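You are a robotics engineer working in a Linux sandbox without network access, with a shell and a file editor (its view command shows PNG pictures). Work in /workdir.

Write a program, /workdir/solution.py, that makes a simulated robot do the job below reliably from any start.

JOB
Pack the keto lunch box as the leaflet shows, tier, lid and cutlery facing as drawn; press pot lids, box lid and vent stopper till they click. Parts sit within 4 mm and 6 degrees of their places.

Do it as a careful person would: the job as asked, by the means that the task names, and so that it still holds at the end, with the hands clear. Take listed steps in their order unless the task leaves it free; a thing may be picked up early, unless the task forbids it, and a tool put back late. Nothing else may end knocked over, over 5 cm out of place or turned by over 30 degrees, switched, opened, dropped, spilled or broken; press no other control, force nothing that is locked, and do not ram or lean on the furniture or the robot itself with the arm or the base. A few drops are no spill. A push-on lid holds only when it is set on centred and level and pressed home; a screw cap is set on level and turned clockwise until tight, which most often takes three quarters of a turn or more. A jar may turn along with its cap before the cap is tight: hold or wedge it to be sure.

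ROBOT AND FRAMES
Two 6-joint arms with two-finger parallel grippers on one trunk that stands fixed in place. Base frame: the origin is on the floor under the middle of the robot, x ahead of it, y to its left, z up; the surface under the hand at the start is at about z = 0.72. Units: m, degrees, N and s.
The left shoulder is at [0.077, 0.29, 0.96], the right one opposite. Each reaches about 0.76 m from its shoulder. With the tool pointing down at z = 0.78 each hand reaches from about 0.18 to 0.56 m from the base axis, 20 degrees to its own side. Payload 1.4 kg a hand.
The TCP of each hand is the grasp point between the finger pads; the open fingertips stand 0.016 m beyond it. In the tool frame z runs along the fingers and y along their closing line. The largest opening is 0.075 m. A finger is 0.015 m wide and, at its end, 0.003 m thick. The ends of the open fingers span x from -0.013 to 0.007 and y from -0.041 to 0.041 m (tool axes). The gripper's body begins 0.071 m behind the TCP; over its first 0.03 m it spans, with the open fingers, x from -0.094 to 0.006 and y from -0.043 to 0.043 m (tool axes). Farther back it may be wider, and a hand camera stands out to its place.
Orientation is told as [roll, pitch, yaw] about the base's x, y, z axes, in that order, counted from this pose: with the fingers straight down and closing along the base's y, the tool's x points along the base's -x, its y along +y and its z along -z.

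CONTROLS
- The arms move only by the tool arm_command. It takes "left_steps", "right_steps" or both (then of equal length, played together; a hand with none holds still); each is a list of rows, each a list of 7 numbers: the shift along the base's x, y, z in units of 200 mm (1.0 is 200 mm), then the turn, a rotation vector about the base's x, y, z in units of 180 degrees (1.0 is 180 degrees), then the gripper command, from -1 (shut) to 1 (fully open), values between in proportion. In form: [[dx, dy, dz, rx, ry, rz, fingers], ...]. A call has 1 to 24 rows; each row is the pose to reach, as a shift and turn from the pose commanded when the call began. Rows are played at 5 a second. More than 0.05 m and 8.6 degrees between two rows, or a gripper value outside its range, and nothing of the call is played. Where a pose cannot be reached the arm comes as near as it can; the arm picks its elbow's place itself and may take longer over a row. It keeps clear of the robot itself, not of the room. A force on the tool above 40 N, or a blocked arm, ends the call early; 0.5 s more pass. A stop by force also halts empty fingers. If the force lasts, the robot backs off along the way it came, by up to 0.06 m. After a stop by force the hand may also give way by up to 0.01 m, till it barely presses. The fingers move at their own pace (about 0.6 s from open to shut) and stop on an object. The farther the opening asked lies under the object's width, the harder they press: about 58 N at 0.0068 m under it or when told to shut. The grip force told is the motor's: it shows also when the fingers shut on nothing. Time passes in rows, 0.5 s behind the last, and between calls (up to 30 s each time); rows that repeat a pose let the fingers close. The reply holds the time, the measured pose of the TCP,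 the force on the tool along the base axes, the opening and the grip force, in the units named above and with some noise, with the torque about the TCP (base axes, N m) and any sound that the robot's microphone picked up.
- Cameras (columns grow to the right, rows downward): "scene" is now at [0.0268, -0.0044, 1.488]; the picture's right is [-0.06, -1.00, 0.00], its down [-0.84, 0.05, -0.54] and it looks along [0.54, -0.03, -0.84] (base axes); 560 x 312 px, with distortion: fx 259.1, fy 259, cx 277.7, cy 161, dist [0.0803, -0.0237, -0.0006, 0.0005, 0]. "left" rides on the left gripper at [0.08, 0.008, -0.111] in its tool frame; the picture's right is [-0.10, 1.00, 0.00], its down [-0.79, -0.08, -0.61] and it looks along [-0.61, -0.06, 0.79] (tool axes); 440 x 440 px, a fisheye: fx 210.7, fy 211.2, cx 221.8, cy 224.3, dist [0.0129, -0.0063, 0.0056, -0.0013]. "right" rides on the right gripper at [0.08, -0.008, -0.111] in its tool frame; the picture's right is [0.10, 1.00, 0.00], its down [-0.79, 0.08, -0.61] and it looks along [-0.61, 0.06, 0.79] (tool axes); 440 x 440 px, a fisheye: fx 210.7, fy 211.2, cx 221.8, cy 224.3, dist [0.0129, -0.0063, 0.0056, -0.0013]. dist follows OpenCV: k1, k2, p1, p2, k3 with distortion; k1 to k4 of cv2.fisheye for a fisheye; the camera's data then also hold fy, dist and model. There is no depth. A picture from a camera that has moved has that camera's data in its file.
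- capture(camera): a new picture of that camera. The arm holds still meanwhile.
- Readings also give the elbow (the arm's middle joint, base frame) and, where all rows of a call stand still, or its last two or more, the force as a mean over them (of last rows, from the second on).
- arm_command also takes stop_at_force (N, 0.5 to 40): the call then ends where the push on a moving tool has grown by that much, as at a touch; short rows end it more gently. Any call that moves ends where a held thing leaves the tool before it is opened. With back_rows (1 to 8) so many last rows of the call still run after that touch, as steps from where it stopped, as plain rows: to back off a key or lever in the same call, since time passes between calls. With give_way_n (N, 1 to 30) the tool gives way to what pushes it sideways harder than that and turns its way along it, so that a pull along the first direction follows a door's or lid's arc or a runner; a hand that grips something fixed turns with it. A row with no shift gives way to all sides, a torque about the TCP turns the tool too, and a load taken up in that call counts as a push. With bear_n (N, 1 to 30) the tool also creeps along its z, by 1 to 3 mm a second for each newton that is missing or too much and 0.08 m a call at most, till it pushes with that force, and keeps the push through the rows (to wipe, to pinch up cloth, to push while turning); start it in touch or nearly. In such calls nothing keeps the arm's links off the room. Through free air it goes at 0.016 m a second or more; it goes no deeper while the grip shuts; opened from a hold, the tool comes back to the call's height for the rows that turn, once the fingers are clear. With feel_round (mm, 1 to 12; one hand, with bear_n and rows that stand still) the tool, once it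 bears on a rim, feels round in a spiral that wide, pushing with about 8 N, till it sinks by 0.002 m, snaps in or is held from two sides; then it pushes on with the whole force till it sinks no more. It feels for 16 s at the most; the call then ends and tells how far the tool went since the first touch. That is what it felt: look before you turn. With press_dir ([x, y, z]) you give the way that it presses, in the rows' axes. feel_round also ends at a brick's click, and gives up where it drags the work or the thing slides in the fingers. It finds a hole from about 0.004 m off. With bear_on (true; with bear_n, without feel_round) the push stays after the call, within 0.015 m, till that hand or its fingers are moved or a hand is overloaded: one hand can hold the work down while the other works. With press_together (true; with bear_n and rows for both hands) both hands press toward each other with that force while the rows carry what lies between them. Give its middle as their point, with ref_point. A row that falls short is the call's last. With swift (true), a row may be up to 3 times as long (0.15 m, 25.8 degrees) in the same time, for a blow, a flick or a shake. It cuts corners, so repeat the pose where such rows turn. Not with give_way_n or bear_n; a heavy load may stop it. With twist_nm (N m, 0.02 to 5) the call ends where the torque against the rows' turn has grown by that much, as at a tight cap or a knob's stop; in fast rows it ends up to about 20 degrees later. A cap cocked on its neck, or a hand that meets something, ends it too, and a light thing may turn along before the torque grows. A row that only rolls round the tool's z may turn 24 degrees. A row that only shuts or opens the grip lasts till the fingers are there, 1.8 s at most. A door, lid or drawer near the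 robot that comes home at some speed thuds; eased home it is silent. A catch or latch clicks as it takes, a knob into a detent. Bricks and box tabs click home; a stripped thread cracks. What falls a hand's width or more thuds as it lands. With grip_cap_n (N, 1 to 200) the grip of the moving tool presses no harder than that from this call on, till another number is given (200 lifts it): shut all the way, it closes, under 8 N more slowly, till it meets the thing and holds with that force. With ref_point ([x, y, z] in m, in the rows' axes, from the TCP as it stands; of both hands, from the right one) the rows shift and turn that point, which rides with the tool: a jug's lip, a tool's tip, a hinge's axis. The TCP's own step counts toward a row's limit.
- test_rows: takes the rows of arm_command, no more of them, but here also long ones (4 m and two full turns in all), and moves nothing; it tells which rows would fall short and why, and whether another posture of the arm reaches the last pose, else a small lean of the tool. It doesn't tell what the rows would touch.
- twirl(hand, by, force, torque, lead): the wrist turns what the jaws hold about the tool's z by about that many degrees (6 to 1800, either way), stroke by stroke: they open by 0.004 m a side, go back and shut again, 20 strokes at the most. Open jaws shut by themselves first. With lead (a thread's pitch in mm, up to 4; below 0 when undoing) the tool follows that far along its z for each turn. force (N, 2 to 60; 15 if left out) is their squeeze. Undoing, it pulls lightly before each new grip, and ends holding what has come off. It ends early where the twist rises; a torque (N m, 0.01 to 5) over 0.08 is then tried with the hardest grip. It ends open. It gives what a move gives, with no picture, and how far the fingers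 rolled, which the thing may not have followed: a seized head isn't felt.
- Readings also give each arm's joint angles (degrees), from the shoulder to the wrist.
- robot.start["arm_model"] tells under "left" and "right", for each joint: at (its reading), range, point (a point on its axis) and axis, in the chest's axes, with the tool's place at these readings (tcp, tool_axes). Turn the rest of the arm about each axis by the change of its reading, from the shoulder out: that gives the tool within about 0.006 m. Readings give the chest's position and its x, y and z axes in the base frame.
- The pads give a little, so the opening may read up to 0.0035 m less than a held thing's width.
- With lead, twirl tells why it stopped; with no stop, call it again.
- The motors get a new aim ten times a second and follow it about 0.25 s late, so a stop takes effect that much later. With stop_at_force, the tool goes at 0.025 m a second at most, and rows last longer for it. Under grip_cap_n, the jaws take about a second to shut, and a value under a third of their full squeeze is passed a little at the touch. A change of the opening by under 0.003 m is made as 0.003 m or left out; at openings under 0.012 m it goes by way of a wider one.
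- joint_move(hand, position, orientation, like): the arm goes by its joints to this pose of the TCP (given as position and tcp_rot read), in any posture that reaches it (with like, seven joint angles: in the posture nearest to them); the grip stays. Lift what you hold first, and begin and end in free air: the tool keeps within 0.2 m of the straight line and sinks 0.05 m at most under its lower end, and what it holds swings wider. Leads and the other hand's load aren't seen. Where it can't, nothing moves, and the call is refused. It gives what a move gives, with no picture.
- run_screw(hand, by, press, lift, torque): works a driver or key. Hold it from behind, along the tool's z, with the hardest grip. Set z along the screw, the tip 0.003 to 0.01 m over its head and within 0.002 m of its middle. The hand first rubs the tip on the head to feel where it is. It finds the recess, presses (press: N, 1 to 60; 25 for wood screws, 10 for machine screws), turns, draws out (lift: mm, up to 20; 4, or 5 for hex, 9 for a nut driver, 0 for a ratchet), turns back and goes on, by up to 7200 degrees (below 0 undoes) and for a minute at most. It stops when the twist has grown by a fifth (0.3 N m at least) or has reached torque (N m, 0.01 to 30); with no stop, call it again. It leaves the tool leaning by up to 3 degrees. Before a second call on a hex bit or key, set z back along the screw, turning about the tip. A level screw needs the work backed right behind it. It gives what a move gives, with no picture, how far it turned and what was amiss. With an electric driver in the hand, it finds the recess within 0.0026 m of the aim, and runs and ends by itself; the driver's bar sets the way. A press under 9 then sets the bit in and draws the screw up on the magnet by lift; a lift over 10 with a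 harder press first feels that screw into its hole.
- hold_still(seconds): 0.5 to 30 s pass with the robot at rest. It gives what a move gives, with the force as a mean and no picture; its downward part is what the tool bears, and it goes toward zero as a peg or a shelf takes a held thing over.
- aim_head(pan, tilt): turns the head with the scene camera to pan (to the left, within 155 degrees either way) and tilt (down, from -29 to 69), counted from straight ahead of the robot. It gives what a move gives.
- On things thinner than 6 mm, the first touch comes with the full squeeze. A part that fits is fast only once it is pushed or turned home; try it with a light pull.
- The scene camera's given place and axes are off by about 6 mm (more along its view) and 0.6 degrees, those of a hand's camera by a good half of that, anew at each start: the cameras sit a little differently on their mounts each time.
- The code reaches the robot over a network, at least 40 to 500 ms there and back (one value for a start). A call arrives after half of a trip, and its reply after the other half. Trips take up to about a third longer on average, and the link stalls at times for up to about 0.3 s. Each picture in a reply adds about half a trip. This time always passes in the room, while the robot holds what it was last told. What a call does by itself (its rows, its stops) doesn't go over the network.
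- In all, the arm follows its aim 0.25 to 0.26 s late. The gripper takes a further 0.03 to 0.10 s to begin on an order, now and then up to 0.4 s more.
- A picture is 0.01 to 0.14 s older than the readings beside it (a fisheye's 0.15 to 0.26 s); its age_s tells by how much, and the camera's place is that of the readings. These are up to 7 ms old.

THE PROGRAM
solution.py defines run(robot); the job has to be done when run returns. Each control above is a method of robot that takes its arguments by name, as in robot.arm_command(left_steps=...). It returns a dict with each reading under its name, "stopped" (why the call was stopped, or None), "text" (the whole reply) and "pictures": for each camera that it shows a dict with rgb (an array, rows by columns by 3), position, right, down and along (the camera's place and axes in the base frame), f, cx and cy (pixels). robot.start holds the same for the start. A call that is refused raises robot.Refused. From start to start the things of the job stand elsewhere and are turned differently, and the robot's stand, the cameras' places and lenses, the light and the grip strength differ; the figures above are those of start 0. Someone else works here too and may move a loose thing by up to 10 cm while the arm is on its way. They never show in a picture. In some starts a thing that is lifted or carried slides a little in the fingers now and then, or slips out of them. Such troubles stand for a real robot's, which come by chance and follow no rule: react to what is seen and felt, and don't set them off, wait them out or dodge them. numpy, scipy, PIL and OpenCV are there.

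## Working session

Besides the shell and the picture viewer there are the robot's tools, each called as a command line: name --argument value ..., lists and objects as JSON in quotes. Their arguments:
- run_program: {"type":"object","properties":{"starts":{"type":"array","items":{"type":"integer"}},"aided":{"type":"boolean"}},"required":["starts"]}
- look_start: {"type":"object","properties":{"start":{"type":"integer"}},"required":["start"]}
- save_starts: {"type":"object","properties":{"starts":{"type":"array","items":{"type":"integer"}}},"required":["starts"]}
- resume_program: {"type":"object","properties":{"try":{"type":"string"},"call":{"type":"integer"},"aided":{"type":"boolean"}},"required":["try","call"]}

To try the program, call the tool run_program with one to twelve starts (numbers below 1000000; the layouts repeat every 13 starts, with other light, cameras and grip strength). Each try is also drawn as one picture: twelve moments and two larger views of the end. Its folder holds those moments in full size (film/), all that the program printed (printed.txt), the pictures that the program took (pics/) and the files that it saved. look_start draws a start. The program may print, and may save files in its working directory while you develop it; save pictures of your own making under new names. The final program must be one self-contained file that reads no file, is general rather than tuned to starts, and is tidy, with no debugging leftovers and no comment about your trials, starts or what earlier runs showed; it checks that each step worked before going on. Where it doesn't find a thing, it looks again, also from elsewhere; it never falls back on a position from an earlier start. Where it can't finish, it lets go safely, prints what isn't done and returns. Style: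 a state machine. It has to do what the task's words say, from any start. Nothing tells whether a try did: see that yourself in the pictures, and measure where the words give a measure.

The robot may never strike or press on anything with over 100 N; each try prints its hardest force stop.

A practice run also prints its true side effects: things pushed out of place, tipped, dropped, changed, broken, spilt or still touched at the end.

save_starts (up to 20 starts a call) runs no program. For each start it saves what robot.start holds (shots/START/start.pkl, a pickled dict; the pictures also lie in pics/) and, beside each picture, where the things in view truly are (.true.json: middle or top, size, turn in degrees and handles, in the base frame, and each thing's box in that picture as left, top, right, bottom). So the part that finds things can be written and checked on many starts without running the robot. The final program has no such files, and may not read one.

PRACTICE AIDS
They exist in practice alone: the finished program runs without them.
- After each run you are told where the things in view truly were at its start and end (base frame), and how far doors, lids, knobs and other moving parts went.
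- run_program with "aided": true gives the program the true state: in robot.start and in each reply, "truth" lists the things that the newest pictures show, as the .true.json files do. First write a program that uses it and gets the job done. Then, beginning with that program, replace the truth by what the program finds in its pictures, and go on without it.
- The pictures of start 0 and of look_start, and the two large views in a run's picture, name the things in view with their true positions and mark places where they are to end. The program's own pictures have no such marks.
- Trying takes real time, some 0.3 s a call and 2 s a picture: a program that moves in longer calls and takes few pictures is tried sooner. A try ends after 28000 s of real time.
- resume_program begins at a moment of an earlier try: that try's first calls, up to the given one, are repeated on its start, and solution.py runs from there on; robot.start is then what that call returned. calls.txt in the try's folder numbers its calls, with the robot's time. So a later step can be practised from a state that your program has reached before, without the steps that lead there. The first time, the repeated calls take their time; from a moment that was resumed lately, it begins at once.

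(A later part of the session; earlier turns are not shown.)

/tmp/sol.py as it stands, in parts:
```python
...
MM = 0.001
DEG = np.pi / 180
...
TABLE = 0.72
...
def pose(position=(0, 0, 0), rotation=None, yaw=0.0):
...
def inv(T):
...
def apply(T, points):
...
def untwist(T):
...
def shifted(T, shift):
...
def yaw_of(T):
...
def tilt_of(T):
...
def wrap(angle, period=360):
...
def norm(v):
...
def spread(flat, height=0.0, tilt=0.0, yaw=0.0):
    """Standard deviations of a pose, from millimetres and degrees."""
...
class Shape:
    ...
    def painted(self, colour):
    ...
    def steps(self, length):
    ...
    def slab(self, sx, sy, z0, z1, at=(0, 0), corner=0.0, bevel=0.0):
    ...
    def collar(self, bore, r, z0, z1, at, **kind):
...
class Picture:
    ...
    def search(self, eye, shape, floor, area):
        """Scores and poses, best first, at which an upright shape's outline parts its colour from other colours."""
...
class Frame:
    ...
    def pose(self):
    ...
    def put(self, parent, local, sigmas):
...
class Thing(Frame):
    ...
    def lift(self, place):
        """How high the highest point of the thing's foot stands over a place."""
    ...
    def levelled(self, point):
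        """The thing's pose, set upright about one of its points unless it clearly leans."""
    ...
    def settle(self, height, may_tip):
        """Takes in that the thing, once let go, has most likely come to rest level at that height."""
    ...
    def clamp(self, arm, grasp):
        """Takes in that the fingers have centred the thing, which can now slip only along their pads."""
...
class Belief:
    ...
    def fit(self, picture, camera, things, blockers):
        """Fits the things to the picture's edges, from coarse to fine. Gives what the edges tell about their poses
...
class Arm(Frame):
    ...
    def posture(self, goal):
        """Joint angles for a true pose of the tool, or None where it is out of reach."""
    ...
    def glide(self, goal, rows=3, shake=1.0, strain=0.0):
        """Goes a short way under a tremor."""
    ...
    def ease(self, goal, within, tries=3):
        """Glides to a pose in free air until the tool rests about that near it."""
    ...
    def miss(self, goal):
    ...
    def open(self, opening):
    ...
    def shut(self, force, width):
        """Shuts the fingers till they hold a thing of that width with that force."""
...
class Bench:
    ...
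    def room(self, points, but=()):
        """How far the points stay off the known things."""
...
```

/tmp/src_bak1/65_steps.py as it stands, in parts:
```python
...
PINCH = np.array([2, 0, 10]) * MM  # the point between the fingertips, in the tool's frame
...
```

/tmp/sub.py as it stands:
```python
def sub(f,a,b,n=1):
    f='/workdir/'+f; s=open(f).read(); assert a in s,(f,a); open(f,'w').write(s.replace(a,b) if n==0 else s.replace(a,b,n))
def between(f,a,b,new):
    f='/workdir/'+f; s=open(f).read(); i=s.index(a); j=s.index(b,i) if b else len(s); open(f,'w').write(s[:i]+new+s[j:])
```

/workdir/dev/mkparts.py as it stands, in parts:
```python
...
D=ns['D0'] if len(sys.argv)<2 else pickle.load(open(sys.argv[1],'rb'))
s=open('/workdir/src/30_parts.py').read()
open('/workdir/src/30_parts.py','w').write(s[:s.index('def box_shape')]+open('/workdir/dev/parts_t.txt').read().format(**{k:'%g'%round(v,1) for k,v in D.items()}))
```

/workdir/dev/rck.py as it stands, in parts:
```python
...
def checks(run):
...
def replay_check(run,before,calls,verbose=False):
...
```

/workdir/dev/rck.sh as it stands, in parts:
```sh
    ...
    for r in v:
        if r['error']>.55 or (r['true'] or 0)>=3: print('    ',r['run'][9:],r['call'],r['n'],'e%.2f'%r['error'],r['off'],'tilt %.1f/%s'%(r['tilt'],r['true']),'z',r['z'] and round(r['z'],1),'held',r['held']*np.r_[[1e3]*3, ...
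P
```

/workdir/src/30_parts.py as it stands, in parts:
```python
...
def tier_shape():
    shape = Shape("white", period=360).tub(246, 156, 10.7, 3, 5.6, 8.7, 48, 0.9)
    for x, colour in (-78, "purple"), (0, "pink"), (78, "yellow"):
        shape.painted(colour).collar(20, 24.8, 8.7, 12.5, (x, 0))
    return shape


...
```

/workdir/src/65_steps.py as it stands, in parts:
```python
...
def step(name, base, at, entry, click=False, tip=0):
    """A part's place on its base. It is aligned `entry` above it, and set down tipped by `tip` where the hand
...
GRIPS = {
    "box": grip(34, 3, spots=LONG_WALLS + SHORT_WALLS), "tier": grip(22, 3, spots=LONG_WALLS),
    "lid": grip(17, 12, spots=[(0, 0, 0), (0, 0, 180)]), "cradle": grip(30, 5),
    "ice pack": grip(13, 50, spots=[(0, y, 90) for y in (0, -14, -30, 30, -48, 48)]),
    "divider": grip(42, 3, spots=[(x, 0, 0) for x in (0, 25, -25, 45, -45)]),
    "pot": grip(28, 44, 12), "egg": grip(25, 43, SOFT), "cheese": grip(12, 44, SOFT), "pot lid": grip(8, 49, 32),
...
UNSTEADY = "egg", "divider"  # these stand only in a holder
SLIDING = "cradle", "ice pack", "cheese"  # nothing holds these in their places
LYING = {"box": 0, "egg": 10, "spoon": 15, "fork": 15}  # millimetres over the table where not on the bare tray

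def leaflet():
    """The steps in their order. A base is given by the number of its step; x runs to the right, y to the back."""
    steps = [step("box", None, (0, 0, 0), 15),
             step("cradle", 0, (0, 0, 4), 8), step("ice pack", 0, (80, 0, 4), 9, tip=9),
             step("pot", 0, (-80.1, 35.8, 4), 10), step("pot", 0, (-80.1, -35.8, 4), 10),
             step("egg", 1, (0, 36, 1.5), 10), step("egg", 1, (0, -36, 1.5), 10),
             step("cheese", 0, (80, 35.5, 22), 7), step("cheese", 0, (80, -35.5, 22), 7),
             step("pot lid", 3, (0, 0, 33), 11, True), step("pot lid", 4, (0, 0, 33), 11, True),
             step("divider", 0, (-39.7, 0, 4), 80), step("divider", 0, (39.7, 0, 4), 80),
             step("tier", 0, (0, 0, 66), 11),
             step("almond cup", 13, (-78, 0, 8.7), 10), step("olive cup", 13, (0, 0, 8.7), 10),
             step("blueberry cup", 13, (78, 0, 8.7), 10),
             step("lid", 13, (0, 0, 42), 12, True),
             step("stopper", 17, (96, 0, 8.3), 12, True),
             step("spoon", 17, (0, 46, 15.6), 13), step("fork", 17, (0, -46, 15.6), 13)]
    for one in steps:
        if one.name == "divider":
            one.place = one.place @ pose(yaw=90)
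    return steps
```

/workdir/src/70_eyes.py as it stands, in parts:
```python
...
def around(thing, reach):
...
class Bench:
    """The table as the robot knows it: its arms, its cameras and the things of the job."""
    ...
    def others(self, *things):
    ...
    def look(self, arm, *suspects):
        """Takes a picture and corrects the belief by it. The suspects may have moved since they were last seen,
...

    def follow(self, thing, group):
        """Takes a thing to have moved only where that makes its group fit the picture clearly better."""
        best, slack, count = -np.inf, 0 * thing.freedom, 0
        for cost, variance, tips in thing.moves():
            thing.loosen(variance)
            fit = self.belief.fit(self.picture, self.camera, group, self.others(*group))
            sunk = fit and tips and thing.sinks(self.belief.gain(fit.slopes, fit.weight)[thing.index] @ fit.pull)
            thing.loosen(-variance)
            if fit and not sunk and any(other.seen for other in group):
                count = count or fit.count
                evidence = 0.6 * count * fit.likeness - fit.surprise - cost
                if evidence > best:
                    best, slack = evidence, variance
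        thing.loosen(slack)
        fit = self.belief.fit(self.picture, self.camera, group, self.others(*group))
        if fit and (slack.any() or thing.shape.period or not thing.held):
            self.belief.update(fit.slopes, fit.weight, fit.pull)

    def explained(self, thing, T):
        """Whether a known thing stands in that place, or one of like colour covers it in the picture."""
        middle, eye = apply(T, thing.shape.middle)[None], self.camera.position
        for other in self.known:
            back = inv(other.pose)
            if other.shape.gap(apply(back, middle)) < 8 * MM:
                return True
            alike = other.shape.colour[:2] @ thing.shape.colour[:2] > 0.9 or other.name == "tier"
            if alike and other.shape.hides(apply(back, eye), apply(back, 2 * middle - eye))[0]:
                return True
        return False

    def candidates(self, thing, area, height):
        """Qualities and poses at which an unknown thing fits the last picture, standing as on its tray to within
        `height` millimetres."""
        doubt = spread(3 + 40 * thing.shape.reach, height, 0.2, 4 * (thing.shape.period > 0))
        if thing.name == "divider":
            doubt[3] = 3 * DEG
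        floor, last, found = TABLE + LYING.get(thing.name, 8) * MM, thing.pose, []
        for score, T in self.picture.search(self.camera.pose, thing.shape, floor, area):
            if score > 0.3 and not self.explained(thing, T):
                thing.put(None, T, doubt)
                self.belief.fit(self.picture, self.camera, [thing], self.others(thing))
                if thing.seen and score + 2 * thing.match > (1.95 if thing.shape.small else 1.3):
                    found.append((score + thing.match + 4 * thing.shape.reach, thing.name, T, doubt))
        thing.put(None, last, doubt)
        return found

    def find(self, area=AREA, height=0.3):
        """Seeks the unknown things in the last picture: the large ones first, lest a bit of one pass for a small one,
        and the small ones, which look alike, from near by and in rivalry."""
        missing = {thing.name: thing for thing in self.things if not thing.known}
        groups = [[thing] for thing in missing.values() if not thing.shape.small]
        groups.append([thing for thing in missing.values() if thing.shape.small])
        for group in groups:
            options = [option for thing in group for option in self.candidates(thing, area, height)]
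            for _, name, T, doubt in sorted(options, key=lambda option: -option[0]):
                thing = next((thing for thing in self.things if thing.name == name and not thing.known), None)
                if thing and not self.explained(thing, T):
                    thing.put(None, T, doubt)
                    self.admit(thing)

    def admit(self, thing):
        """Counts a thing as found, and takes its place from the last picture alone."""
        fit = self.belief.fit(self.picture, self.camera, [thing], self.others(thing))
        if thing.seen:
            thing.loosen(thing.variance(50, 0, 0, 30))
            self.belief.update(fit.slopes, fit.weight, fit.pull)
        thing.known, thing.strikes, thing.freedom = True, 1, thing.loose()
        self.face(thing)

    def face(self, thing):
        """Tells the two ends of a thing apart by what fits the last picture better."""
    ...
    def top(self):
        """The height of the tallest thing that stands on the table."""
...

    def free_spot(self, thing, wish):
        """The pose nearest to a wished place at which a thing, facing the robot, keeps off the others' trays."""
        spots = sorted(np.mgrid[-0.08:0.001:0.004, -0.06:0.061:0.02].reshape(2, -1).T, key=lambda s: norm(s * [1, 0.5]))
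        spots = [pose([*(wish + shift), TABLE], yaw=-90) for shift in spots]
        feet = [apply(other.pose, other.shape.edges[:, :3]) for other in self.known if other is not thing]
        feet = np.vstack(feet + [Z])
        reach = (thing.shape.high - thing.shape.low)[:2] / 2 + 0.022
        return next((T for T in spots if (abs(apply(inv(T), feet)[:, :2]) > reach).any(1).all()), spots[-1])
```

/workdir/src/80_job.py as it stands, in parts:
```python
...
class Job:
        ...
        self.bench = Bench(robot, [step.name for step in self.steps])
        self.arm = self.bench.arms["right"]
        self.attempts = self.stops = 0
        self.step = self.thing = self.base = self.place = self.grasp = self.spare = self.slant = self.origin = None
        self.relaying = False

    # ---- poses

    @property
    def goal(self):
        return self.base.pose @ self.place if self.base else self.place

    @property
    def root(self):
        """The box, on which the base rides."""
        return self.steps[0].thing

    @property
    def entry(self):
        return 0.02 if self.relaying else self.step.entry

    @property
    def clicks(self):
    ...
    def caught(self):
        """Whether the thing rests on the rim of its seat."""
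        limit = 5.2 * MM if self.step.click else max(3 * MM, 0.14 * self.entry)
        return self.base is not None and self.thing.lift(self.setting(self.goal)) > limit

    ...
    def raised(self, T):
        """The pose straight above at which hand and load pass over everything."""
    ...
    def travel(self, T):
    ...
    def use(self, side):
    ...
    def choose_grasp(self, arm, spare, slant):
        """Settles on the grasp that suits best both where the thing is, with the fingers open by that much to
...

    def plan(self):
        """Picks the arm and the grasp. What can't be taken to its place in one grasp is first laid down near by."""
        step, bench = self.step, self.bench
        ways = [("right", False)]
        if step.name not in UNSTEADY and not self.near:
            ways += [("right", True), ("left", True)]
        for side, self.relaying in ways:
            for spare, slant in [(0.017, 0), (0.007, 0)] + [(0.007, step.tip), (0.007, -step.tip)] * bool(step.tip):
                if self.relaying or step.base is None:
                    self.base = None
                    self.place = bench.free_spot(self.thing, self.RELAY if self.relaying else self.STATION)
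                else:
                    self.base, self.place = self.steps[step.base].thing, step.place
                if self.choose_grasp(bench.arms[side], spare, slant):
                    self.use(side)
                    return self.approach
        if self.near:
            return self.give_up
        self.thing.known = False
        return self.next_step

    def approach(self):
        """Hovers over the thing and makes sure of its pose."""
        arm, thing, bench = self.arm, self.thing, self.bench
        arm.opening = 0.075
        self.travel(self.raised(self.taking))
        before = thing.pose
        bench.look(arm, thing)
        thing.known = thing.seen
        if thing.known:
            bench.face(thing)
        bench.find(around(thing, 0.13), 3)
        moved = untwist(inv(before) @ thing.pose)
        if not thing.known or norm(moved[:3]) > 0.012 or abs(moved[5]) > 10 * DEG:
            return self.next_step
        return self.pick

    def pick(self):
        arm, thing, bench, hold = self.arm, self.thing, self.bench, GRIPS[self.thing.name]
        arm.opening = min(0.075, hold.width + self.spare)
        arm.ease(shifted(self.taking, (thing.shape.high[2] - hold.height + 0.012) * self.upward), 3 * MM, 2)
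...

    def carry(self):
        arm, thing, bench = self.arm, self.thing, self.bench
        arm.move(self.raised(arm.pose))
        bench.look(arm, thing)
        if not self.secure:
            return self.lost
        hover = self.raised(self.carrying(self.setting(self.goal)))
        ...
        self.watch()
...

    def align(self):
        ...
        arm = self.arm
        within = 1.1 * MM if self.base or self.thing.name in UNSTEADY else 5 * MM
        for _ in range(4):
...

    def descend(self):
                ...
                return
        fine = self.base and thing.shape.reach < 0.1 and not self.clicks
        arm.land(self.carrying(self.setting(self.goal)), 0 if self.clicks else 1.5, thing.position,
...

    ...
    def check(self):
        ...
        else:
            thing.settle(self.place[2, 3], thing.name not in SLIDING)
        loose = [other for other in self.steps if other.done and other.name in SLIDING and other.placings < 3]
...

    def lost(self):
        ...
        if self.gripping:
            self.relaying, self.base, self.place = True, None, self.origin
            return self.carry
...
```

```bash
cd /workdir && cp -r src /tmp/src_bak9 && cd dev && RUN='02[346]' ./rck.sh base "olive cup" "almond cup" "blueberry cup" "ice pack" 2>&1 | cut -c1-200
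```

```text
320.3275489807129
324.6122715473175
almond cup 31 errors [21.4 29.4 58. ] off [ 0.2 -0.1 -0.2] [0.7 0.6 0.2] true z 75.0
     39 520 3 e0.58 [ 0.1 -1.4  0.7] tilt 3.5/0 z 75.0 held [-0.2 -0.4 -0.2 -0.  -0.1 -0.1]
     44 739 2 e0.12 [-0.5  0.  -0.2] tilt 0.0/3 z 77.0 held [-0.6 -0.4 -0.4 -0.2  0.1 -0. ]
blueberry cup 33 errors [20.6 29.5 41.5] off [ 0.1 -0.5 -0.2] [0.6 0.5 0.1] true z 75.0
     44 797 2 e0.19 [ 0.4 -0.6 -0.2] tilt 0.1/3 z 77.0 held [-0.8  0.9 -0.7  0.8  1.9  0.3]
ice pack 52 errors [19.  34.8 54. ] off [ 0.   0.  -0.3] [0.5 0.9 0.1] true z 4.0
     29 111 3 e1.10 [ 4.4 -0.1 -0. ] tilt 0.3/6 z 4.0 held [ 1.1  0.9  3.1  0.1 10.9 -0. ]
     30 122 3 e1.63 [ 5.  -4.1 -0. ] tilt 0.0/6 z 4.0 held [ 1.2 -1.5  4.2 -0.3 10.9  0. ]
     31 154 3 e1.21 [ 4.7  1.  -0. ] tilt 0.3/6 z 4.0 held [ 2.7  1.1  3.6  0.2 10.7 -0.2]
     34 88 3 e0.87 [-3.  -1.7 -0.1] tilt 0.1/6 z 4.0 held [-3.2 -1.5  4.5 -0.1 11.9 -0. ]
     34 138 3 e1.13 [ 4.5  0.4 -0. ] tilt 0.3/6 z 4.0 held [ 1.4  1.4  3.6  0.1 11.  -0.1]
     50 157 3 e0.38 [1.1 1.1 0. ] tilt 0.0/43 z 4.0 held [0.4 1.5 2.  1.3 9.4 0.4]
     51 87 3 e0.81 [ 3.  -1.  -0.1] tilt 0.3/6 z 4.0 held [-0.4 -0.7  5.  -0.2  8.7  0.2]
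     51 115 2 e0.52 [ 1.9 -0.9 -0.1] tilt 0.1/6 z 4.0 held [-0.2  0.4  2.  -0.2  8.6  0. ]
     51 577 3 e0.51 [1.2 1.7 0.2] tilt 0.2/6 z 4.0 held [ 0.3  0.7  2.8 -0.2  8.8 -0.1]
     53 115 3 e0.88 [ 3.4 -0.9  0. ] tilt 0.1/6 z 4.0 held [-0.4 -0.7  5.  -0.2  8.4 -0.3]
     53 144 3 e0.80 [ 2.4 -2.1  0. ] tilt 0.1/6 z 4.0 held [-0.  -0.2  2.6 -0.1  8.5  0.1]
     55 210 3 e0.55 [ 1.7  1.4 -0. ] tilt 0.0/40 z 4.0 held [0.6 2.2 5.3 0.5 8.8 0.2]
     57 91 3 e0.94 [3.7 0.8 0. ] tilt 0.2/6 z 4.0 held [-0.6  0.8  5.4 -0.1  8.8  0.1]
     57 119 2 e0.37 [ 1.3 -0.8 -0. ] tilt 0.0/6 z 4.0 held [-0.4  0.9  2.4  0.   8.5 -0.1]
     61 88 3 e0.87 [ 3.3 -1.  -0.1] tilt 0.0/6 z 4.0 held [-0.6 -0.6  4.7 -0.1  8.9  0.3]
     61 117 3 e0.75 [ 2.2  2.  -0.1] tilt 0.0/6 z 4.0 held [0.2 0.2 3.2 0.  8.4 0.1]
     61 176 3 e0.66 [ 2.2 -1.4 -0. ] tilt 0.1/6 z 4.0 held [ 0.3  0.1  2.4 -0.1  8.6  0.2]
olive cup 38 errors [ 29.4  42.7 212.3] off [-0.6 -0.1  0.1] [0.8 0.6 1.1] true z 75.0
     34 647 3 e1.47 [-1.7 -1.5  2.4] tilt 8.8/0 z 75.0 held [ 0.1 -0.5 -0.7 -0.1 -0.2  0. ]
     44 766 2 e0.25 [-0.5  0.9 -0.3] tilt 0.1/3 z 77.0 held [ 0.   0.4 -1.1 -0.   0.1 -0.1]
     54 594 3 e0.90 [-1.1 -1.   1.6] tilt 5.4/0 z 75.0 held [-0.1 -0.9 -1.   0.4  0.3 -0.1]
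     54 620 3 e2.10 [ 0.1 -0.1  3.9] tilt 12.6/0 z 75.0 held [ 0.6 -0.3  0.7  0.2 -0.1  0. ]
     54 646 3 e2.12 [0.3 0.  4. ] tilt 12.7/0 z 75.0 held [ 0.7 -0.5  1.1  0.2 -0.2  0.1]
     56 627 3 e0.70 [-2.8 -0.2 -0.1] tilt 0.2/0 z 75.0 held [-1.6 -0.2 -0.6  0.1  0.1 -0.2]
```

```bash
cd /workdir && python3 - <<'E'
exec(open('/tmp/sub.py').read())
sub('src/30_parts.py',"shape.painted(colour).collar(20, 24.8, 8.7, 12.5, (x, 0))","shape.painted(colour).collar(20, 24.8, 8.7, 12.5, (x, 0)).slab(45, 45, 8.7, 12.5, (x, 0), 22)")
sub('src/65_steps.py','SLIDING = "cradle", "ice pack", "cheese"','SLIDING = "cradle", "cheese"')
E
cd dev && RUN='02[346]' ./rck.sh n1 "olive cup" "almond cup" "blueberry cup" "ice pack" 2>&1 | cut -c1-200
```

```text
325.74543261528015
325.8845143318176
almond cup 31 errors [20.5 26.2 45.6] off [ 0.2 -0.  -0.3] [0.7 0.6 0.1] true z 75.0
     44 739 2 e0.12 [-0.5  0.  -0.2] tilt 0.0/3 z 77.0 held [-0.6 -0.4 -0.4 -0.2  0.1 -0. ]
blueberry cup 33 errors [21.1 29.2 43.7] off [ 0.1 -0.5 -0.2] [0.6 0.4 0.1] true z 75.0
     44 797 2 e0.22 [ 0.6 -0.6 -0.2] tilt 0.1/3 z 77.0 held [-0.8  1.1 -2.8  2.   4.   0.4]
ice pack 52 errors [ 20.6  37.3 120.7] off [ 0.   0.1 -0.1] [0.5 0.9 0.6] true z 4.0
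     29 111 3 e1.25 [4.5 0.  2.3] tilt 6.1/6 z 4.0 held [ 1.1  0.9  3.1  0.1 10.9 -0. ]
     30 97 3 e1.07 [-0.3  0.5  2.1] tilt 6.4/0 z 4.0 held [-0.7 -0.6  4.3  0.  11.5  0. ]
     30 122 3 e1.63 [ 5.  -4.1 -0. ] tilt 0.0/6 z 4.0 held [ 1.2 -1.5  4.2 -0.3 10.9  0. ]
     31 154 3 e1.41 [4.4 1.3 3.2] tilt 8.4/6 z 4.0 held [ 2.7  1.1  3.6  0.2 10.7 -0.2]
     34 88 3 e0.87 [-3.  -1.7 -0.1] tilt 0.1/6 z 4.0 held [-3.2 -1.5  4.5 -0.1 11.9 -0. ]
     34 138 3 e1.33 [4.6 0.6 2.6] tilt 6.9/6 z 4.0 held [ 1.4  1.4  3.6  0.1 11.  -0.1]
     44 95 2 e1.21 [-0.5 -0.2  2.6] tilt 7.2/0 z 4.0 held [-0.5 -0.4  3.6 -0.4  9.1  0.1]
     50 157 3 e3.02 [ -2.3 -11.4   3.4] tilt 2.9/43 z 4.0 held [0.4 1.5 2.  1.3 9.4 0.4]
     51 87 3 e0.99 [ 3.2 -0.7  2.3] tilt 5.9/6 z 4.0 held [-0.4 -0.7  5.  -0.2  8.7  0.2]
     51 115 2 e0.52 [ 1.9 -0.9 -0.1] tilt 0.1/6 z 4.0 held [-0.2  0.4  2.  -0.2  8.6  0. ]
     51 577 3 e0.51 [1.2 1.7 0.2] tilt 0.2/6 z 4.0 held [ 0.3  0.7  2.8 -0.2  8.8 -0.1]
     53 115 3 e0.88 [ 3.4 -0.9  0. ] tilt 0.1/6 z 4.0 held [-0.4 -0.7  5.  -0.2  8.4 -0.3]
     53 144 3 e0.80 [ 2.4 -2.1  0. ] tilt 0.1/6 z 4.0 held [-0.  -0.2  2.6 -0.1  8.5  0.1]
     55 210 3 e0.55 [ 1.7  1.4 -0. ] tilt 0.0/40 z 4.0 held [0.6 2.2 5.3 0.5 8.8 0.2]
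     57 91 3 e0.94 [3.7 0.8 0. ] tilt 0.2/6 z 4.0 held [-0.6  0.8  5.4 -0.1  8.8  0.1]
     57 119 2 e0.37 [ 1.3 -0.8 -0. ] tilt 0.0/6 z 4.0 held [-0.4  0.9  2.4  0.   8.5 -0.1]
     61 88 3 e0.87 [ 3.3 -1.  -0.1] tilt 0.0/6 z 4.0 held [-0.6 -0.6  4.7 -0.1  8.9  0.3]
     61 117 3 e0.75 [ 2.2  2.  -0.1] tilt 0.0/6 z 4.0 held [0.2 0.2 3.2 0.  8.4 0.1]
     61 176 3 e0.66 [ 2.2 -1.4 -0. ] tilt 0.1/6 z 4.0 held [ 0.3  0.1  2.4 -0.1  8.6  0.2]
olive cup 38 errors [ 26.1  52.3 211.6] off [-0.6 -0.1  0. ] [0.9 0.8 0.9] true z 75.0
     34 647 3 e1.47 [-1.7 -1.5  2.4] tilt 8.8/0 z 75.0 held [ 0.1 -0.5 -0.7 -0.1 -0.2  0. ]
     44 766 2 e0.25 [-0.5  0.9 -0.3] tilt 0.1/3 z 77.0 held [ 0.   0.4 -1.1 -0.   0.1 -0.1]
     48 625 2 e0.60 [-1.1  2.1 -0. ] tilt 0.2/0 z 75.0 held [-0.   0.5 -0.4 -0.   0.  -0.1]
     53 664 3 e0.64 [-2.5 -0.8 -0.2] tilt 0.0/0 z 75.0 held [ 0.3 -0.  -0.3 -0.1 -0.  -0. ]
     54 594 3 e0.91 [-1.1 -1.   1.6] tilt 5.5/0 z 75.0 held [-0.1 -0.9 -1.   0.4  0.3 -0.1]
     54 620 3 e1.30 [-2.  -2.5  2.2] tilt 7.8/0 z 75.0 held [ 0.5 -0.3  0.7  0.2 -0.1  0. ]
     54 646 3 e2.12 [0.3 0.1 4.1] tilt 12.7/0 z 75.0 held [ 0.7 -0.5  1.1  0.2 -0.2  0.1]
     56 627 3 e0.57 [-2.2 -0.4 -0.2] tilt 0.1/0 z 75.0 held [-1.5 -0.2 -0.6  0.1  0.1 -0.2]
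```

```bash
cd /workdir && cp /tmp/src_bak9/*.py src/ && cd dev && cat > t61.py <<'E'
from rck import *
import inspect as I
src=open('/workdir/src/70_eyes.py').read()
a=src.index('    def follow'); b=src.index('    def explained')
code=src[a:b].replace("                if evidence > best:","                EV.append((thing.name,tips,evidence+cost,cost))\n                if evidence > best:")
EV=[]; ns={}; exec('if 1:\n'+code,globals(),ns); f0=ns['follow']
OUT=[]
def follow(s,t,g):
    del EV[:]; f0(s,t,g)
    if t.props and EV:
        lv=max([e[2]-e[3] for e in EV if not e[1]],default=-99); tp=max([e[2] for e in EV if e[1]],default=-999); OUT.append(tp-lv)
Bench.follow=follow
for d in sorted(glob.glob('/workdir/runs/02[346]*'))[int(sys.argv[1])::2]:
    run=os.path.basename(d)
    for name,before,calls in checks(run):
        if name in sys.argv[2:] and calls:
            del OUT[:]
            r=replay_check(run,before,calls)
            if r and (max(OUT,default=0)>4 or (r['true'] or 0)>=3): print(run,calls[0],name,np.round(OUT,1),'tilt %.1f/%s'%(r['tilt'],r['true']),'z',r['z'] and round(r['z'],1),'held',r['held']*np.r_[[1e3]*3,[57.3]*3],flush=True)
E
(timeout 570 python3 t61.py 0 "olive cup" "almond cup" pot spoon fork > /tmp/a0 & timeout 570 python3 t61.py 1 "olive cup" "almond cup" pot spoon fork > /tmp/a1; wait); cat /tmp/a0 /tmp/a1 | sort
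```

```text
023_start33 628 olive cup [ 2.   5.8 -0.7] tilt 0.1/0 z 75.0 held [ 1.72 -0.34  0.17 -0.06  0.1  -0.4 ]
023_start34 647 olive cup [14.8 -0.5  3.3] tilt 8.8/0 z 75.0 held [ 0.14 -0.45 -0.66 -0.13 -0.22  0.04]
023_start36 194 pot [8.5 0.9 5.2] tilt 7.8/5 z 3.0 held [-0.9   1.5   0.86  0.23  0.16 -0.26]
024_start39 520 almond cup [ 6.5 -0.3 -1.6] tilt 3.5/0 z 75.0 held [-0.16 -0.45 -0.21 -0.04 -0.11 -0.05]
024_start44 739 almond cup [-1.4 -2. ] tilt 0.0/3 z 77.0 held [-0.56 -0.42 -0.44 -0.19  0.08 -0.03]
024_start44 766 olive cup [   3.  -975.4] tilt 0.1/3 z 77.0 held [ 0.02  0.38 -1.13 -0.02  0.09 -0.06]
024_start44 950 fork [-2.1 -3.5] tilt 0.1/3 z 125.0 held [-1.37 -0.47  0.13 -0.27  0.49 -0.17]
024_start47 530 olive cup [ 4.3 -2.8] tilt 0.1/0 z 75.0 held [-0.12  0.18 -0.79  0.11  0.44  0.11]
024_start48 625 olive cup [3.5 4.3] tilt 0.2/0 z 75.0 held [-0.06  0.5  -0.43 -0.02  0.04 -0.11]
026_start53 664 olive cup [1.4 5.1 0.6] tilt 0.1/0 z 75.0 held [ 0.25 -0.02 -0.33 -0.06 -0.01 -0.04]
026_start54 594 olive cup [6.2 3.3 2.2] tilt 5.4/0 z 75.0 held [-0.11 -0.94 -1.03  0.39  0.26 -0.09]
026_start54 620 olive cup [11.8  3.4  3.1] tilt 12.6/0 z 75.0 held [ 0.58 -0.3   0.72  0.17 -0.09  0.04]
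026_start54 646 olive cup [10.5  3.4  4.6] tilt 12.7/0 z 75.0 held [ 0.73 -0.45  1.1   0.2  -0.21  0.09]
```

```bash
cd /workdir && python3 - <<'E'
exec(open('/tmp/sub.py').read())
f='src/65_steps.py'
between(f,'def step(name','LONG_WALLS = [','''def step(name, base, at, entry, click=False, tip=0, play=4):
    """A part's place on its base. It is aligned `entry` above it, and set down tipped by `tip` where the hand
    needs the room. Farther than `play` to one side it isn't home."""
    return SimpleNamespace(name=name, base=base, place=pose(np.array(at) * MM), entry=entry * MM, click=click, tip=tip,
                           allowed=np.array([play, 4, 4]) * MM, thing=None, done=False, tries=0, placings=0)


def error(step):
    """How far a step's part is off its place, as a share of the millimetres and the 6 degrees allowed."""
    shape, off = step.thing.shape, inv(step.place) @ step.thing.local
    turn = wrap(yaw_of(off), shape.period) if shape.period else 0
    shift = np.maximum(apply(off, shape.middle) - shape.middle, [-1, -1, 0])
    return max(norm(shift / step.allowed), np.hypot(tilt_of(off), turn) / 6)


''')
print(open(f).read()[:1800])
E
cat /tmp/sub.py
```

```text
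# ---------------------------------------------------------------- the leaflet

def grip(height, width, force=200, spots=((0, 0, 0),)):
    """Where the fingertips take a part: their height over its foot, and spots as (x, y, heading of the tool)."""
    return SimpleNamespace(height=height * MM, width=width * MM, release=max(width + 6, 15) * MM, force=force,
                           spots=spots)


def step(name, base, at, entry, click=False, tip=0, play=4):
    """A part's place on its base. It is aligned `entry` above it, and set down tipped by `tip` where the hand
    needs the room. Farther than `play` to one side it isn't home."""
    return SimpleNamespace(name=name, base=base, place=pose(np.array(at) * MM), entry=entry * MM, click=click, tip=tip,
                           allowed=np.array([play, 4, 4]) * MM, thing=None, done=False, tries=0, placings=0)


def error(step):
    """How far a step's part is off its place, as a share of the millimetres and the 6 degrees allowed."""
    shape, off = step.thing.shape, inv(step.place) @ step.thing.local
    turn = wrap(yaw_of(off), shape.period) if shape.period else 0
    shift = np.maximum(apply(off, shape.middle) - shape.middle, [-1, -1, 0])
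    return max(norm(shift / step.allowed), np.hypot(tilt_of(off), turn) / 6)


LONG_WALLS = [(0, y, heading) for y in (-76.5, 76.5) for heading in (0, 180)]
SHORT_WALLS = [(x, 0, heading) for x in (-121.3, 121.3) for heading in (90, 270)]
HANDLE = [(-12, 0, 0), (-12, 0, 180)]
SOFT = 5  # the grip on food, in newtons
PUSHES = 10, 18, 25, 32
GRIPS = {
    "box": grip(34, 3, spots=LONG_WALLS + SHORT_WALLS), "tier": grip(22, 3, spots=LONG_WALLS),
    "lid": grip(17, 12, spots=[(0, 0, 0), (0, 0, 180)]), "cradle": grip(30, 5),
    "ice pack": grip(13, 50, spots=[(0, y, 90) for y in (0, 
def sub(f,a,b,n=1):
    f='/workdir/'+f; s=open(f).read(); assert a in s,(f,a); open(f,'w').write(s.replace(a,b) if n==0 else s.replace(a,b,n))
def between(f,a,b,new):
    f='/workdir/'+f; s=open(f).read(); i=s.index(a); j=s.index(b,i) if b else len(s); open(f,'w').write(s[:i]+new+s[j:])
```

```bash
cd /workdir && python3 - <<'E'
exec(open('/tmp/sub.py').read())
f='src/65_steps.py'
sub(f,'(80, 0, 4), 9, tip=9)','(80, 0, 4), 9, tip=9, play=2.8)')
sub(f,'''SLIDING = "cradle", "ice pack", "cheese"  # nothing holds these in their places
''','''SLIDING = "cradle", "cheese"  # nothing holds these in their places
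TIPPING = "pot", "pot lid", "divider", "tier", "lid", "stopper", "spoon", "fork"  # a tilt of these shows in a picture
''')
f='src/70_eyes.py'
between(f,'    def candidates(','    def admit(','''    def candidates(self, thing, area, height):
        """The poses at which an unknown thing fits the last picture, standing as on its tray to within `height`
        millimetres, and how well."""
        doubt = spread(3 + 40 * thing.shape.reach, height, 0.2, 4 * (thing.shape.period > 0))
        if thing.name == "divider":
            doubt[3] = 3 * DEG
        floor, last, found = TABLE + LYING.get(thing.name, 8) * MM, thing.pose, []
        for score, T in self.picture.search(self.camera.pose, thing.shape, floor, area):
            if score > 0.3 and not self.explained(thing, T):
                thing.put(None, T, doubt)
                self.belief.fit(self.picture, self.camera, [thing], self.others(thing))
                if thing.seen and score + 2 * thing.match > (1.95 if thing.shape.small else 1.3):
                    found.append(SimpleNamespace(name=thing.name, pose=T, doubt=doubt, match=thing.match,
                                                 quality=score + thing.match + 4 * thing.shape.reach))
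        thing.put(None, last, doubt)
        return found

    def displaced(self, thing):
        """Whether a loose thing fits the last picture clearly better elsewhere. Some of its edges may still fit
        where it was, if it has been pushed along them."""
        if thing.parent or thing.match > 0.6:
            return False
        shown, match, cov = thing.shown, thing.match, self.belief.cov.copy()
        thing.known = False
        rivals = self.candidates(thing, around(thing, 0.13), 3)
        thing.known, thing.shown, thing.match, self.belief.cov = True, shown, match, cov
        return any(rival.match > match + 0.15 and norm(rival.pose[:3, 3] - thing.position) > 0.015 for rival in rivals)

    def find(self, area=AREA, height=0.3):
        """Seeks the unknown things in the last picture: the large ones first, lest a bit of one pass for a small one,
        and the small ones, which look alike, from near by and in rivalry."""
        missing = {thing.name: thing for thing in self.things if not thing.known}
        groups = [[thing] for thing in missing.values() if not thing.shape.small]
        groups.append([thing for thing in missing.values() if thing.shape.small])
        for group in groups:
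            options = [option for thing in group for option in self.candidates(thing, area, height)]
            for option in sorted(options, key=lambda option: -option.quality):
                thing = next((thing for thing in self.things if thing.name == option.name and not thing.known), None)
                if thing and not self.explained(thing, option.pose):
                    thing.put(None, option.pose, option.doubt)
                    self.admit(thing)

''')
between(f,'    def free_spot(',None,'''    def free_spot(self, thing, wish):
        """The pose nearest to a wished place at which a thing, facing the robot, keeps off the others' trays."""
        shifts = sorted(np.mgrid[-64:1:4, -60:61:20].reshape(2, -1).T * MM, key=lambda shift: norm(shift * [1, 0.5]))
        spots = [pose([*(wish + shift), TABLE], yaw=-90) for shift in shifts]
        feet = [apply(other.pose, other.shape.edges[:, :3]) for other in self.known if other is not thing]
        feet = np.vstack(feet + [Z])
        reach = (thing.shape.high - thing.shape.low)[:2] / 2 + 0.022
        return max(spots, key=lambda T: min(0, (abs(apply(inv(T), feet)[:, :2]) - reach).max(1).min()))
''')
f='src/80_job.py'
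sub(f,'''    @property
    def taking(self):''','''    @property
    def snug(self):
        """Whether the thing is going into a seat or a holder, and not onto a bare top."""
        return self.base is not None or self.thing.name in UNSTEADY

    @property
    def taking(self):''')
sub(f,"return self.base is not None and self.thing.lift(","return self.snug and self.thing.lift(")
sub(f,"1.1 * MM if self.base or self.thing.name in UNSTEADY else 5 * MM","1.1 * MM if self.snug else 5 * MM")
sub(f,"fine = self.base and thing","fine = self.snug and thing")
between(f,'    def plan(self)','    def carry(self)','''    def plan(self):
        """Picks the arm and the grasp. What can't be taken to its place in one grasp is first laid down near by;
        only for that may the fingers be slanted, as the thing sits loosely in them then."""
        step, bench = self.step, self.bench
        upright, slanted = [(0.017, 0), (0.007, 0)], [(0.007, step.tip), (0.007, -step.tip)] * bool(step.tip)
        ways = [("right", False, upright)]
        if step.name not in UNSTEADY:
            ways += [(side, True, upright * (not self.near) + slanted) for side in ("right", "left")]
        for side, self.relaying, hands in ways:
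            for spare, slant in hands:
                if self.relaying or step.base is None:
                    self.base = None
                    self.place = bench.free_spot(self.thing, self.RELAY if self.relaying else self.STATION)
                else:
                    self.base, self.place = self.steps[step.base].thing, step.place
                if self.choose_grasp(bench.arms[side], spare, slant):
                    self.use(side)
                    return self.approach
        if self.near:
            return self.give_up
        self.thing.known = False
        return self.next_step

    def as_planned(self, planned, within):
        """Whether the pose for the grasp is still about the planned one, and within reach."""
        moved = untwist(inv(planned) @ self.taking)
        return norm(moved[:3]) < within and norm(moved[3:]) < 8 * DEG and self.arm.posture(self.taking) is not None

    def approach(self):
        """Hovers over the thing and makes sure of its pose."""
        arm, thing, bench, planned = self.arm, self.thing, self.bench, self.taking
        arm.opening = 0.075
        self.travel(self.raised(planned))
        bench.look(arm, thing)
        thing.known = thing.seen and not bench.displaced(thing)
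        if thing.known:
            bench.face(thing)
        bench.find(around(thing, 0.13), 3)
        return self.pick if thing.known and self.as_planned(planned, 0.012) else self.next_step

    def pick(self):
        arm, thing, bench, planned = self.arm, self.thing, self.bench, self.taking
        hold = GRIPS[thing.name]
        arm.opening = min(0.075, hold.width + self.spare)
        arm.ease(shifted(planned, (thing.shape.high[2] - hold.height + 0.012) * self.upward), 3 * MM, 2)
        bench.look(arm, thing)
        if thing.match < 0.28 or bench.displaced(thing) or not self.as_planned(planned, 8 * MM):
            return self.next_step
        arm.ease(self.taking, 1.7 * MM, 5)
        if norm(arm.miss(self.taking)[:3]) > 9 * MM:
            return self.withdraw
        self.origin, self.attempts, arm.clicked = thing.levelled(apply(self.grasp, PINCH)), 0, False
        reseating = self.near and not self.relaying
        arm.shut(hold.force, hold.width)
        if not self.gripping:
            return self.withdraw
        thing.clamp(arm, self.grasp)
        bench.look(arm)
        arm.glide(shifted(arm.pose, 0.025 * Z), 10, 0.6)
        return self.retry if reseating else self.carry

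''')
sub(f,"thing.settle(self.place[2, 3], thing.name not in SLIDING)","thing.settle(self.place[2, 3], thing.name in TIPPING)")
sub(f,"self.relaying, self.base, self.place = True, None, self.origin","self.relaying, self.base, self.place, self.attempts = True, None, self.origin, 1")
E
grep -n "candidates\|free_spot" dev/*.py | grep -v "^dev/t[0-9]" ; cat dev/moved.py; sed -n 1,200p dev/mock.py
```

```text
dev/moved.py:19:            if J.done==0: t.put(None,J.bench.free_spot(t,J.STATION),np.zeros(6))
"""planner with moved things: python3 moved.py seed n steps [nomove]"""
from mock import *
rng=np.random.default_rng(int(sys.argv[1])); N=int(sys.argv[2]); steps=eval(sys.argv[3]); MOVE='nomove' not in sys.argv
def clear(J,t,T):
    P=apply(T,np.vstack([t.shape.edges[:,:3],t.shape.corners]))
    if P[:,0].min()<.25 or P[:,0].max()>.70 or P[:,1].min()<-.63: return False
    if J.bench.room(P,[t])<.004: return False
    for o in J.bench.known:
        if o is not t and t.shape.gap(apply(inv(T)@o.pose,np.vstack([o.shape.edges[:,:3],o.shape.corners])))<.004: return False
    return True
for k in steps:
    res=[]; t0=time.time()
    for n in range(N):
        i=int(rng.integers(13)); J=make(i); J.state=''; J.use=lambda s:setattr(J,'arm',J.bench.arms[s])
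        for a in J.bench.arms.values():
            a.errors[:12]=rng.normal(size=12)*np.r_[spread(5,4,.5,.1),np.array([.5,.7,.7,1,1.5,1])*DEG]; a.correct(0)
        while J.done<k:
            J.next_step(); t=J.thing
            if J.done==0: t.put(None,J.bench.free_spot(t,J.STATION),np.zeros(6))
            else: t.put(J.steps[J.step.base].thing,J.step.place,np.zeros(6))
            skip(J)
        J.next_step(); t=J.thing; T0=T=t.pose
        for _ in range(200*MOVE):
            a=rng.uniform(0,6.28); T=pose(T0[:3,3]+rng.uniform(.03,.1)*np.array([np.cos(a),np.sin(a),0]),yaw=yaw_of(T0)+rng.uniform(-25,25))
            if clear(J,t,T): break
        else: T=T0
        t.put(None,T,np.zeros(6)); way=''
        for _ in range(4):
            J.next_step()
            if J.plan()!=J.approach: way+='X'; break
            way+=J.arm.side[0]
            t.put(J.base,J.place,np.zeros(6))
            if not J.relaying: break
        else: way+='?'
        res.append(way)
        if way[-1] in 'X?': print('   ',k,'layout',i,way,(T[:2,3]*1e3).round(),round(yaw_of(T)),'from',(T0[:2,3]*1e3).round(),'box',(J.root.position[:2]*1e3).round())
    print(k,t.name,{w:res.count(w) for w in set(res)},'%.0fs'%(time.time()-t0),flush=True)
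"""kinematic mock: python3 mock.py layouts... [v]"""
from lib import *
V='v' in sys.argv
Job.done=property(lambda J:next((i for i,s in enumerate(J.steps) if not s.done),21))
def skip(J): s=J.steps[J.done]; s.done=True; s.placings=3
def play(self,path,**o):
    J=self.job; J.calls+=(len(path)+23)//24; J.rows+=len(path)
    for q in path:
        self.wanted=self.ordered=self.joints=q; self.correct(0); T=self.pose
        lee=self.leeway(q); J.worst['lee']=min(J.worst.get('lee',1),lee)
        J.worst['lim']=min(J.worst.get('lim',9),np.minimum(q-self.limits[:,0],self.limits[:,1]-q).min()/DEG/1e3)
        if len(path)!=24 or q is path[-1]:
            r=J.bench.room(apply(T,np.vstack(hand_points(self.width))),[J.thing]); J.worst['room']=min(J.worst.get('room',1),r)
            if r<-.0005 and 'w' in sys.argv: print('   ',J.state,round(r*1e3,1),T[:3,3]*1e3,self.width,[t.name for t in J.bench.known if t is not J.thing and J.bench.room(apply(T,np.vstack(hand_points(self.width))),[u for u in J.bench.known if u is not t])<0])
            if J.held and J.state in('carry',):
                if J.thing.position[2]>.76: J.worst['load']=min(J.worst.get('load',1),J.bench.room(apply(J.thing.pose,J.thing.shape.edges[::3,:3]),[J.thing])); J.worst['tilt']=min(J.worst.get('tilt',0),-tilt_of(J.thing.pose)/1e3)
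    w=GRIPS[J.thing.name].width if J.thing else 0
    self.width=max(self.opening,w); self.squeeze=99; self.reply={**self.reply,self.side+'_force':[0,0,40]}
Arm.play=play; Arm.press=lambda s,*a:setattr(s,'clicked',True)
def look(self,arm,*s,**k):
    self.job.calls+=1; self.job.pics+=1
    for t in self.things: t.shown,t.match=99,1
Arm.land=lambda s,g,*a:s.glide(g,12,.8)
Bench.look=look; Bench.face=lambda *a:None
_sh=Arm.shut
def make(i):
    J=Job(start_of(i)); J.bench.job=J; J.calls=J.rows=J.pics=0; J.worst={}
    W=true_world(i)
    for t in J.bench.things:
        k=next(k for k,(n,T) in enumerate(W) if n==t.name); t.put(None,W.pop(k)[1],np.zeros(6)); t.known=True
    for a in J.bench.arms.values(): a.job=J; a.move(J.PARKS[a.side])
    return J
if __name__=='__main__':
  for i in [int(a) for a in sys.argv[1:] if a.isdigit()]:
    J=make(i); state=J.next_step; t0=time.time(); line=''
    if 'up' in sys.argv: only=[0]+list(range(13,21))
    elif 'low' in sys.argv: only=range(7)
    else: only=range(21)
    while state:
        J.state=state.__name__
        while J.state=='next_step' and J.done<21 and J.done not in only: skip(J)
        if J.state=='seek': print(i,'NO PLAN',J.done,J.thing.name); J.thing.known=True; skip(J); state=J.next_step; continue
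        state=state()
        if J.state=='plan' and state==J.approach:
            T=J.thing.pose@J.grasp; U=J.setting(J.goal)@J.grasp; a=J.arm; J.worst={}
            line='%2d %2d %-13s %s lean %3.0f g(%4.0f %4.0f) yaw %4.0f>%4.0f j6 %4.0f>%4.0f'%(i,J.done,J.thing.name,a.side[0],np.degrees(np.arcsin(-T[2,0])),*apply(J.grasp,PINCH)[:2]*1e3,wrap(yaw_of(T)+180),wrap(yaw_of(U)+180),a.posture(T)[5]/DEG,a.posture(U)[5]/DEG)+(' at %s'%(J.goal[:2,3]*1e3).round() if not J.base else '')
        if J.state=='check':
            w={k:round(v*1e3) for k,v in J.worst.items()}
            if V or w['room']<1 or w['lee']<8 or w.get('load',9)<3: print(line,' '.join(f'{k} {v}' for k,v in w.items()))
    print(i,'calls',J.calls,'pics',J.pics,'rows',J.rows,'cpu %.0f'%(time.time()-t0))
```

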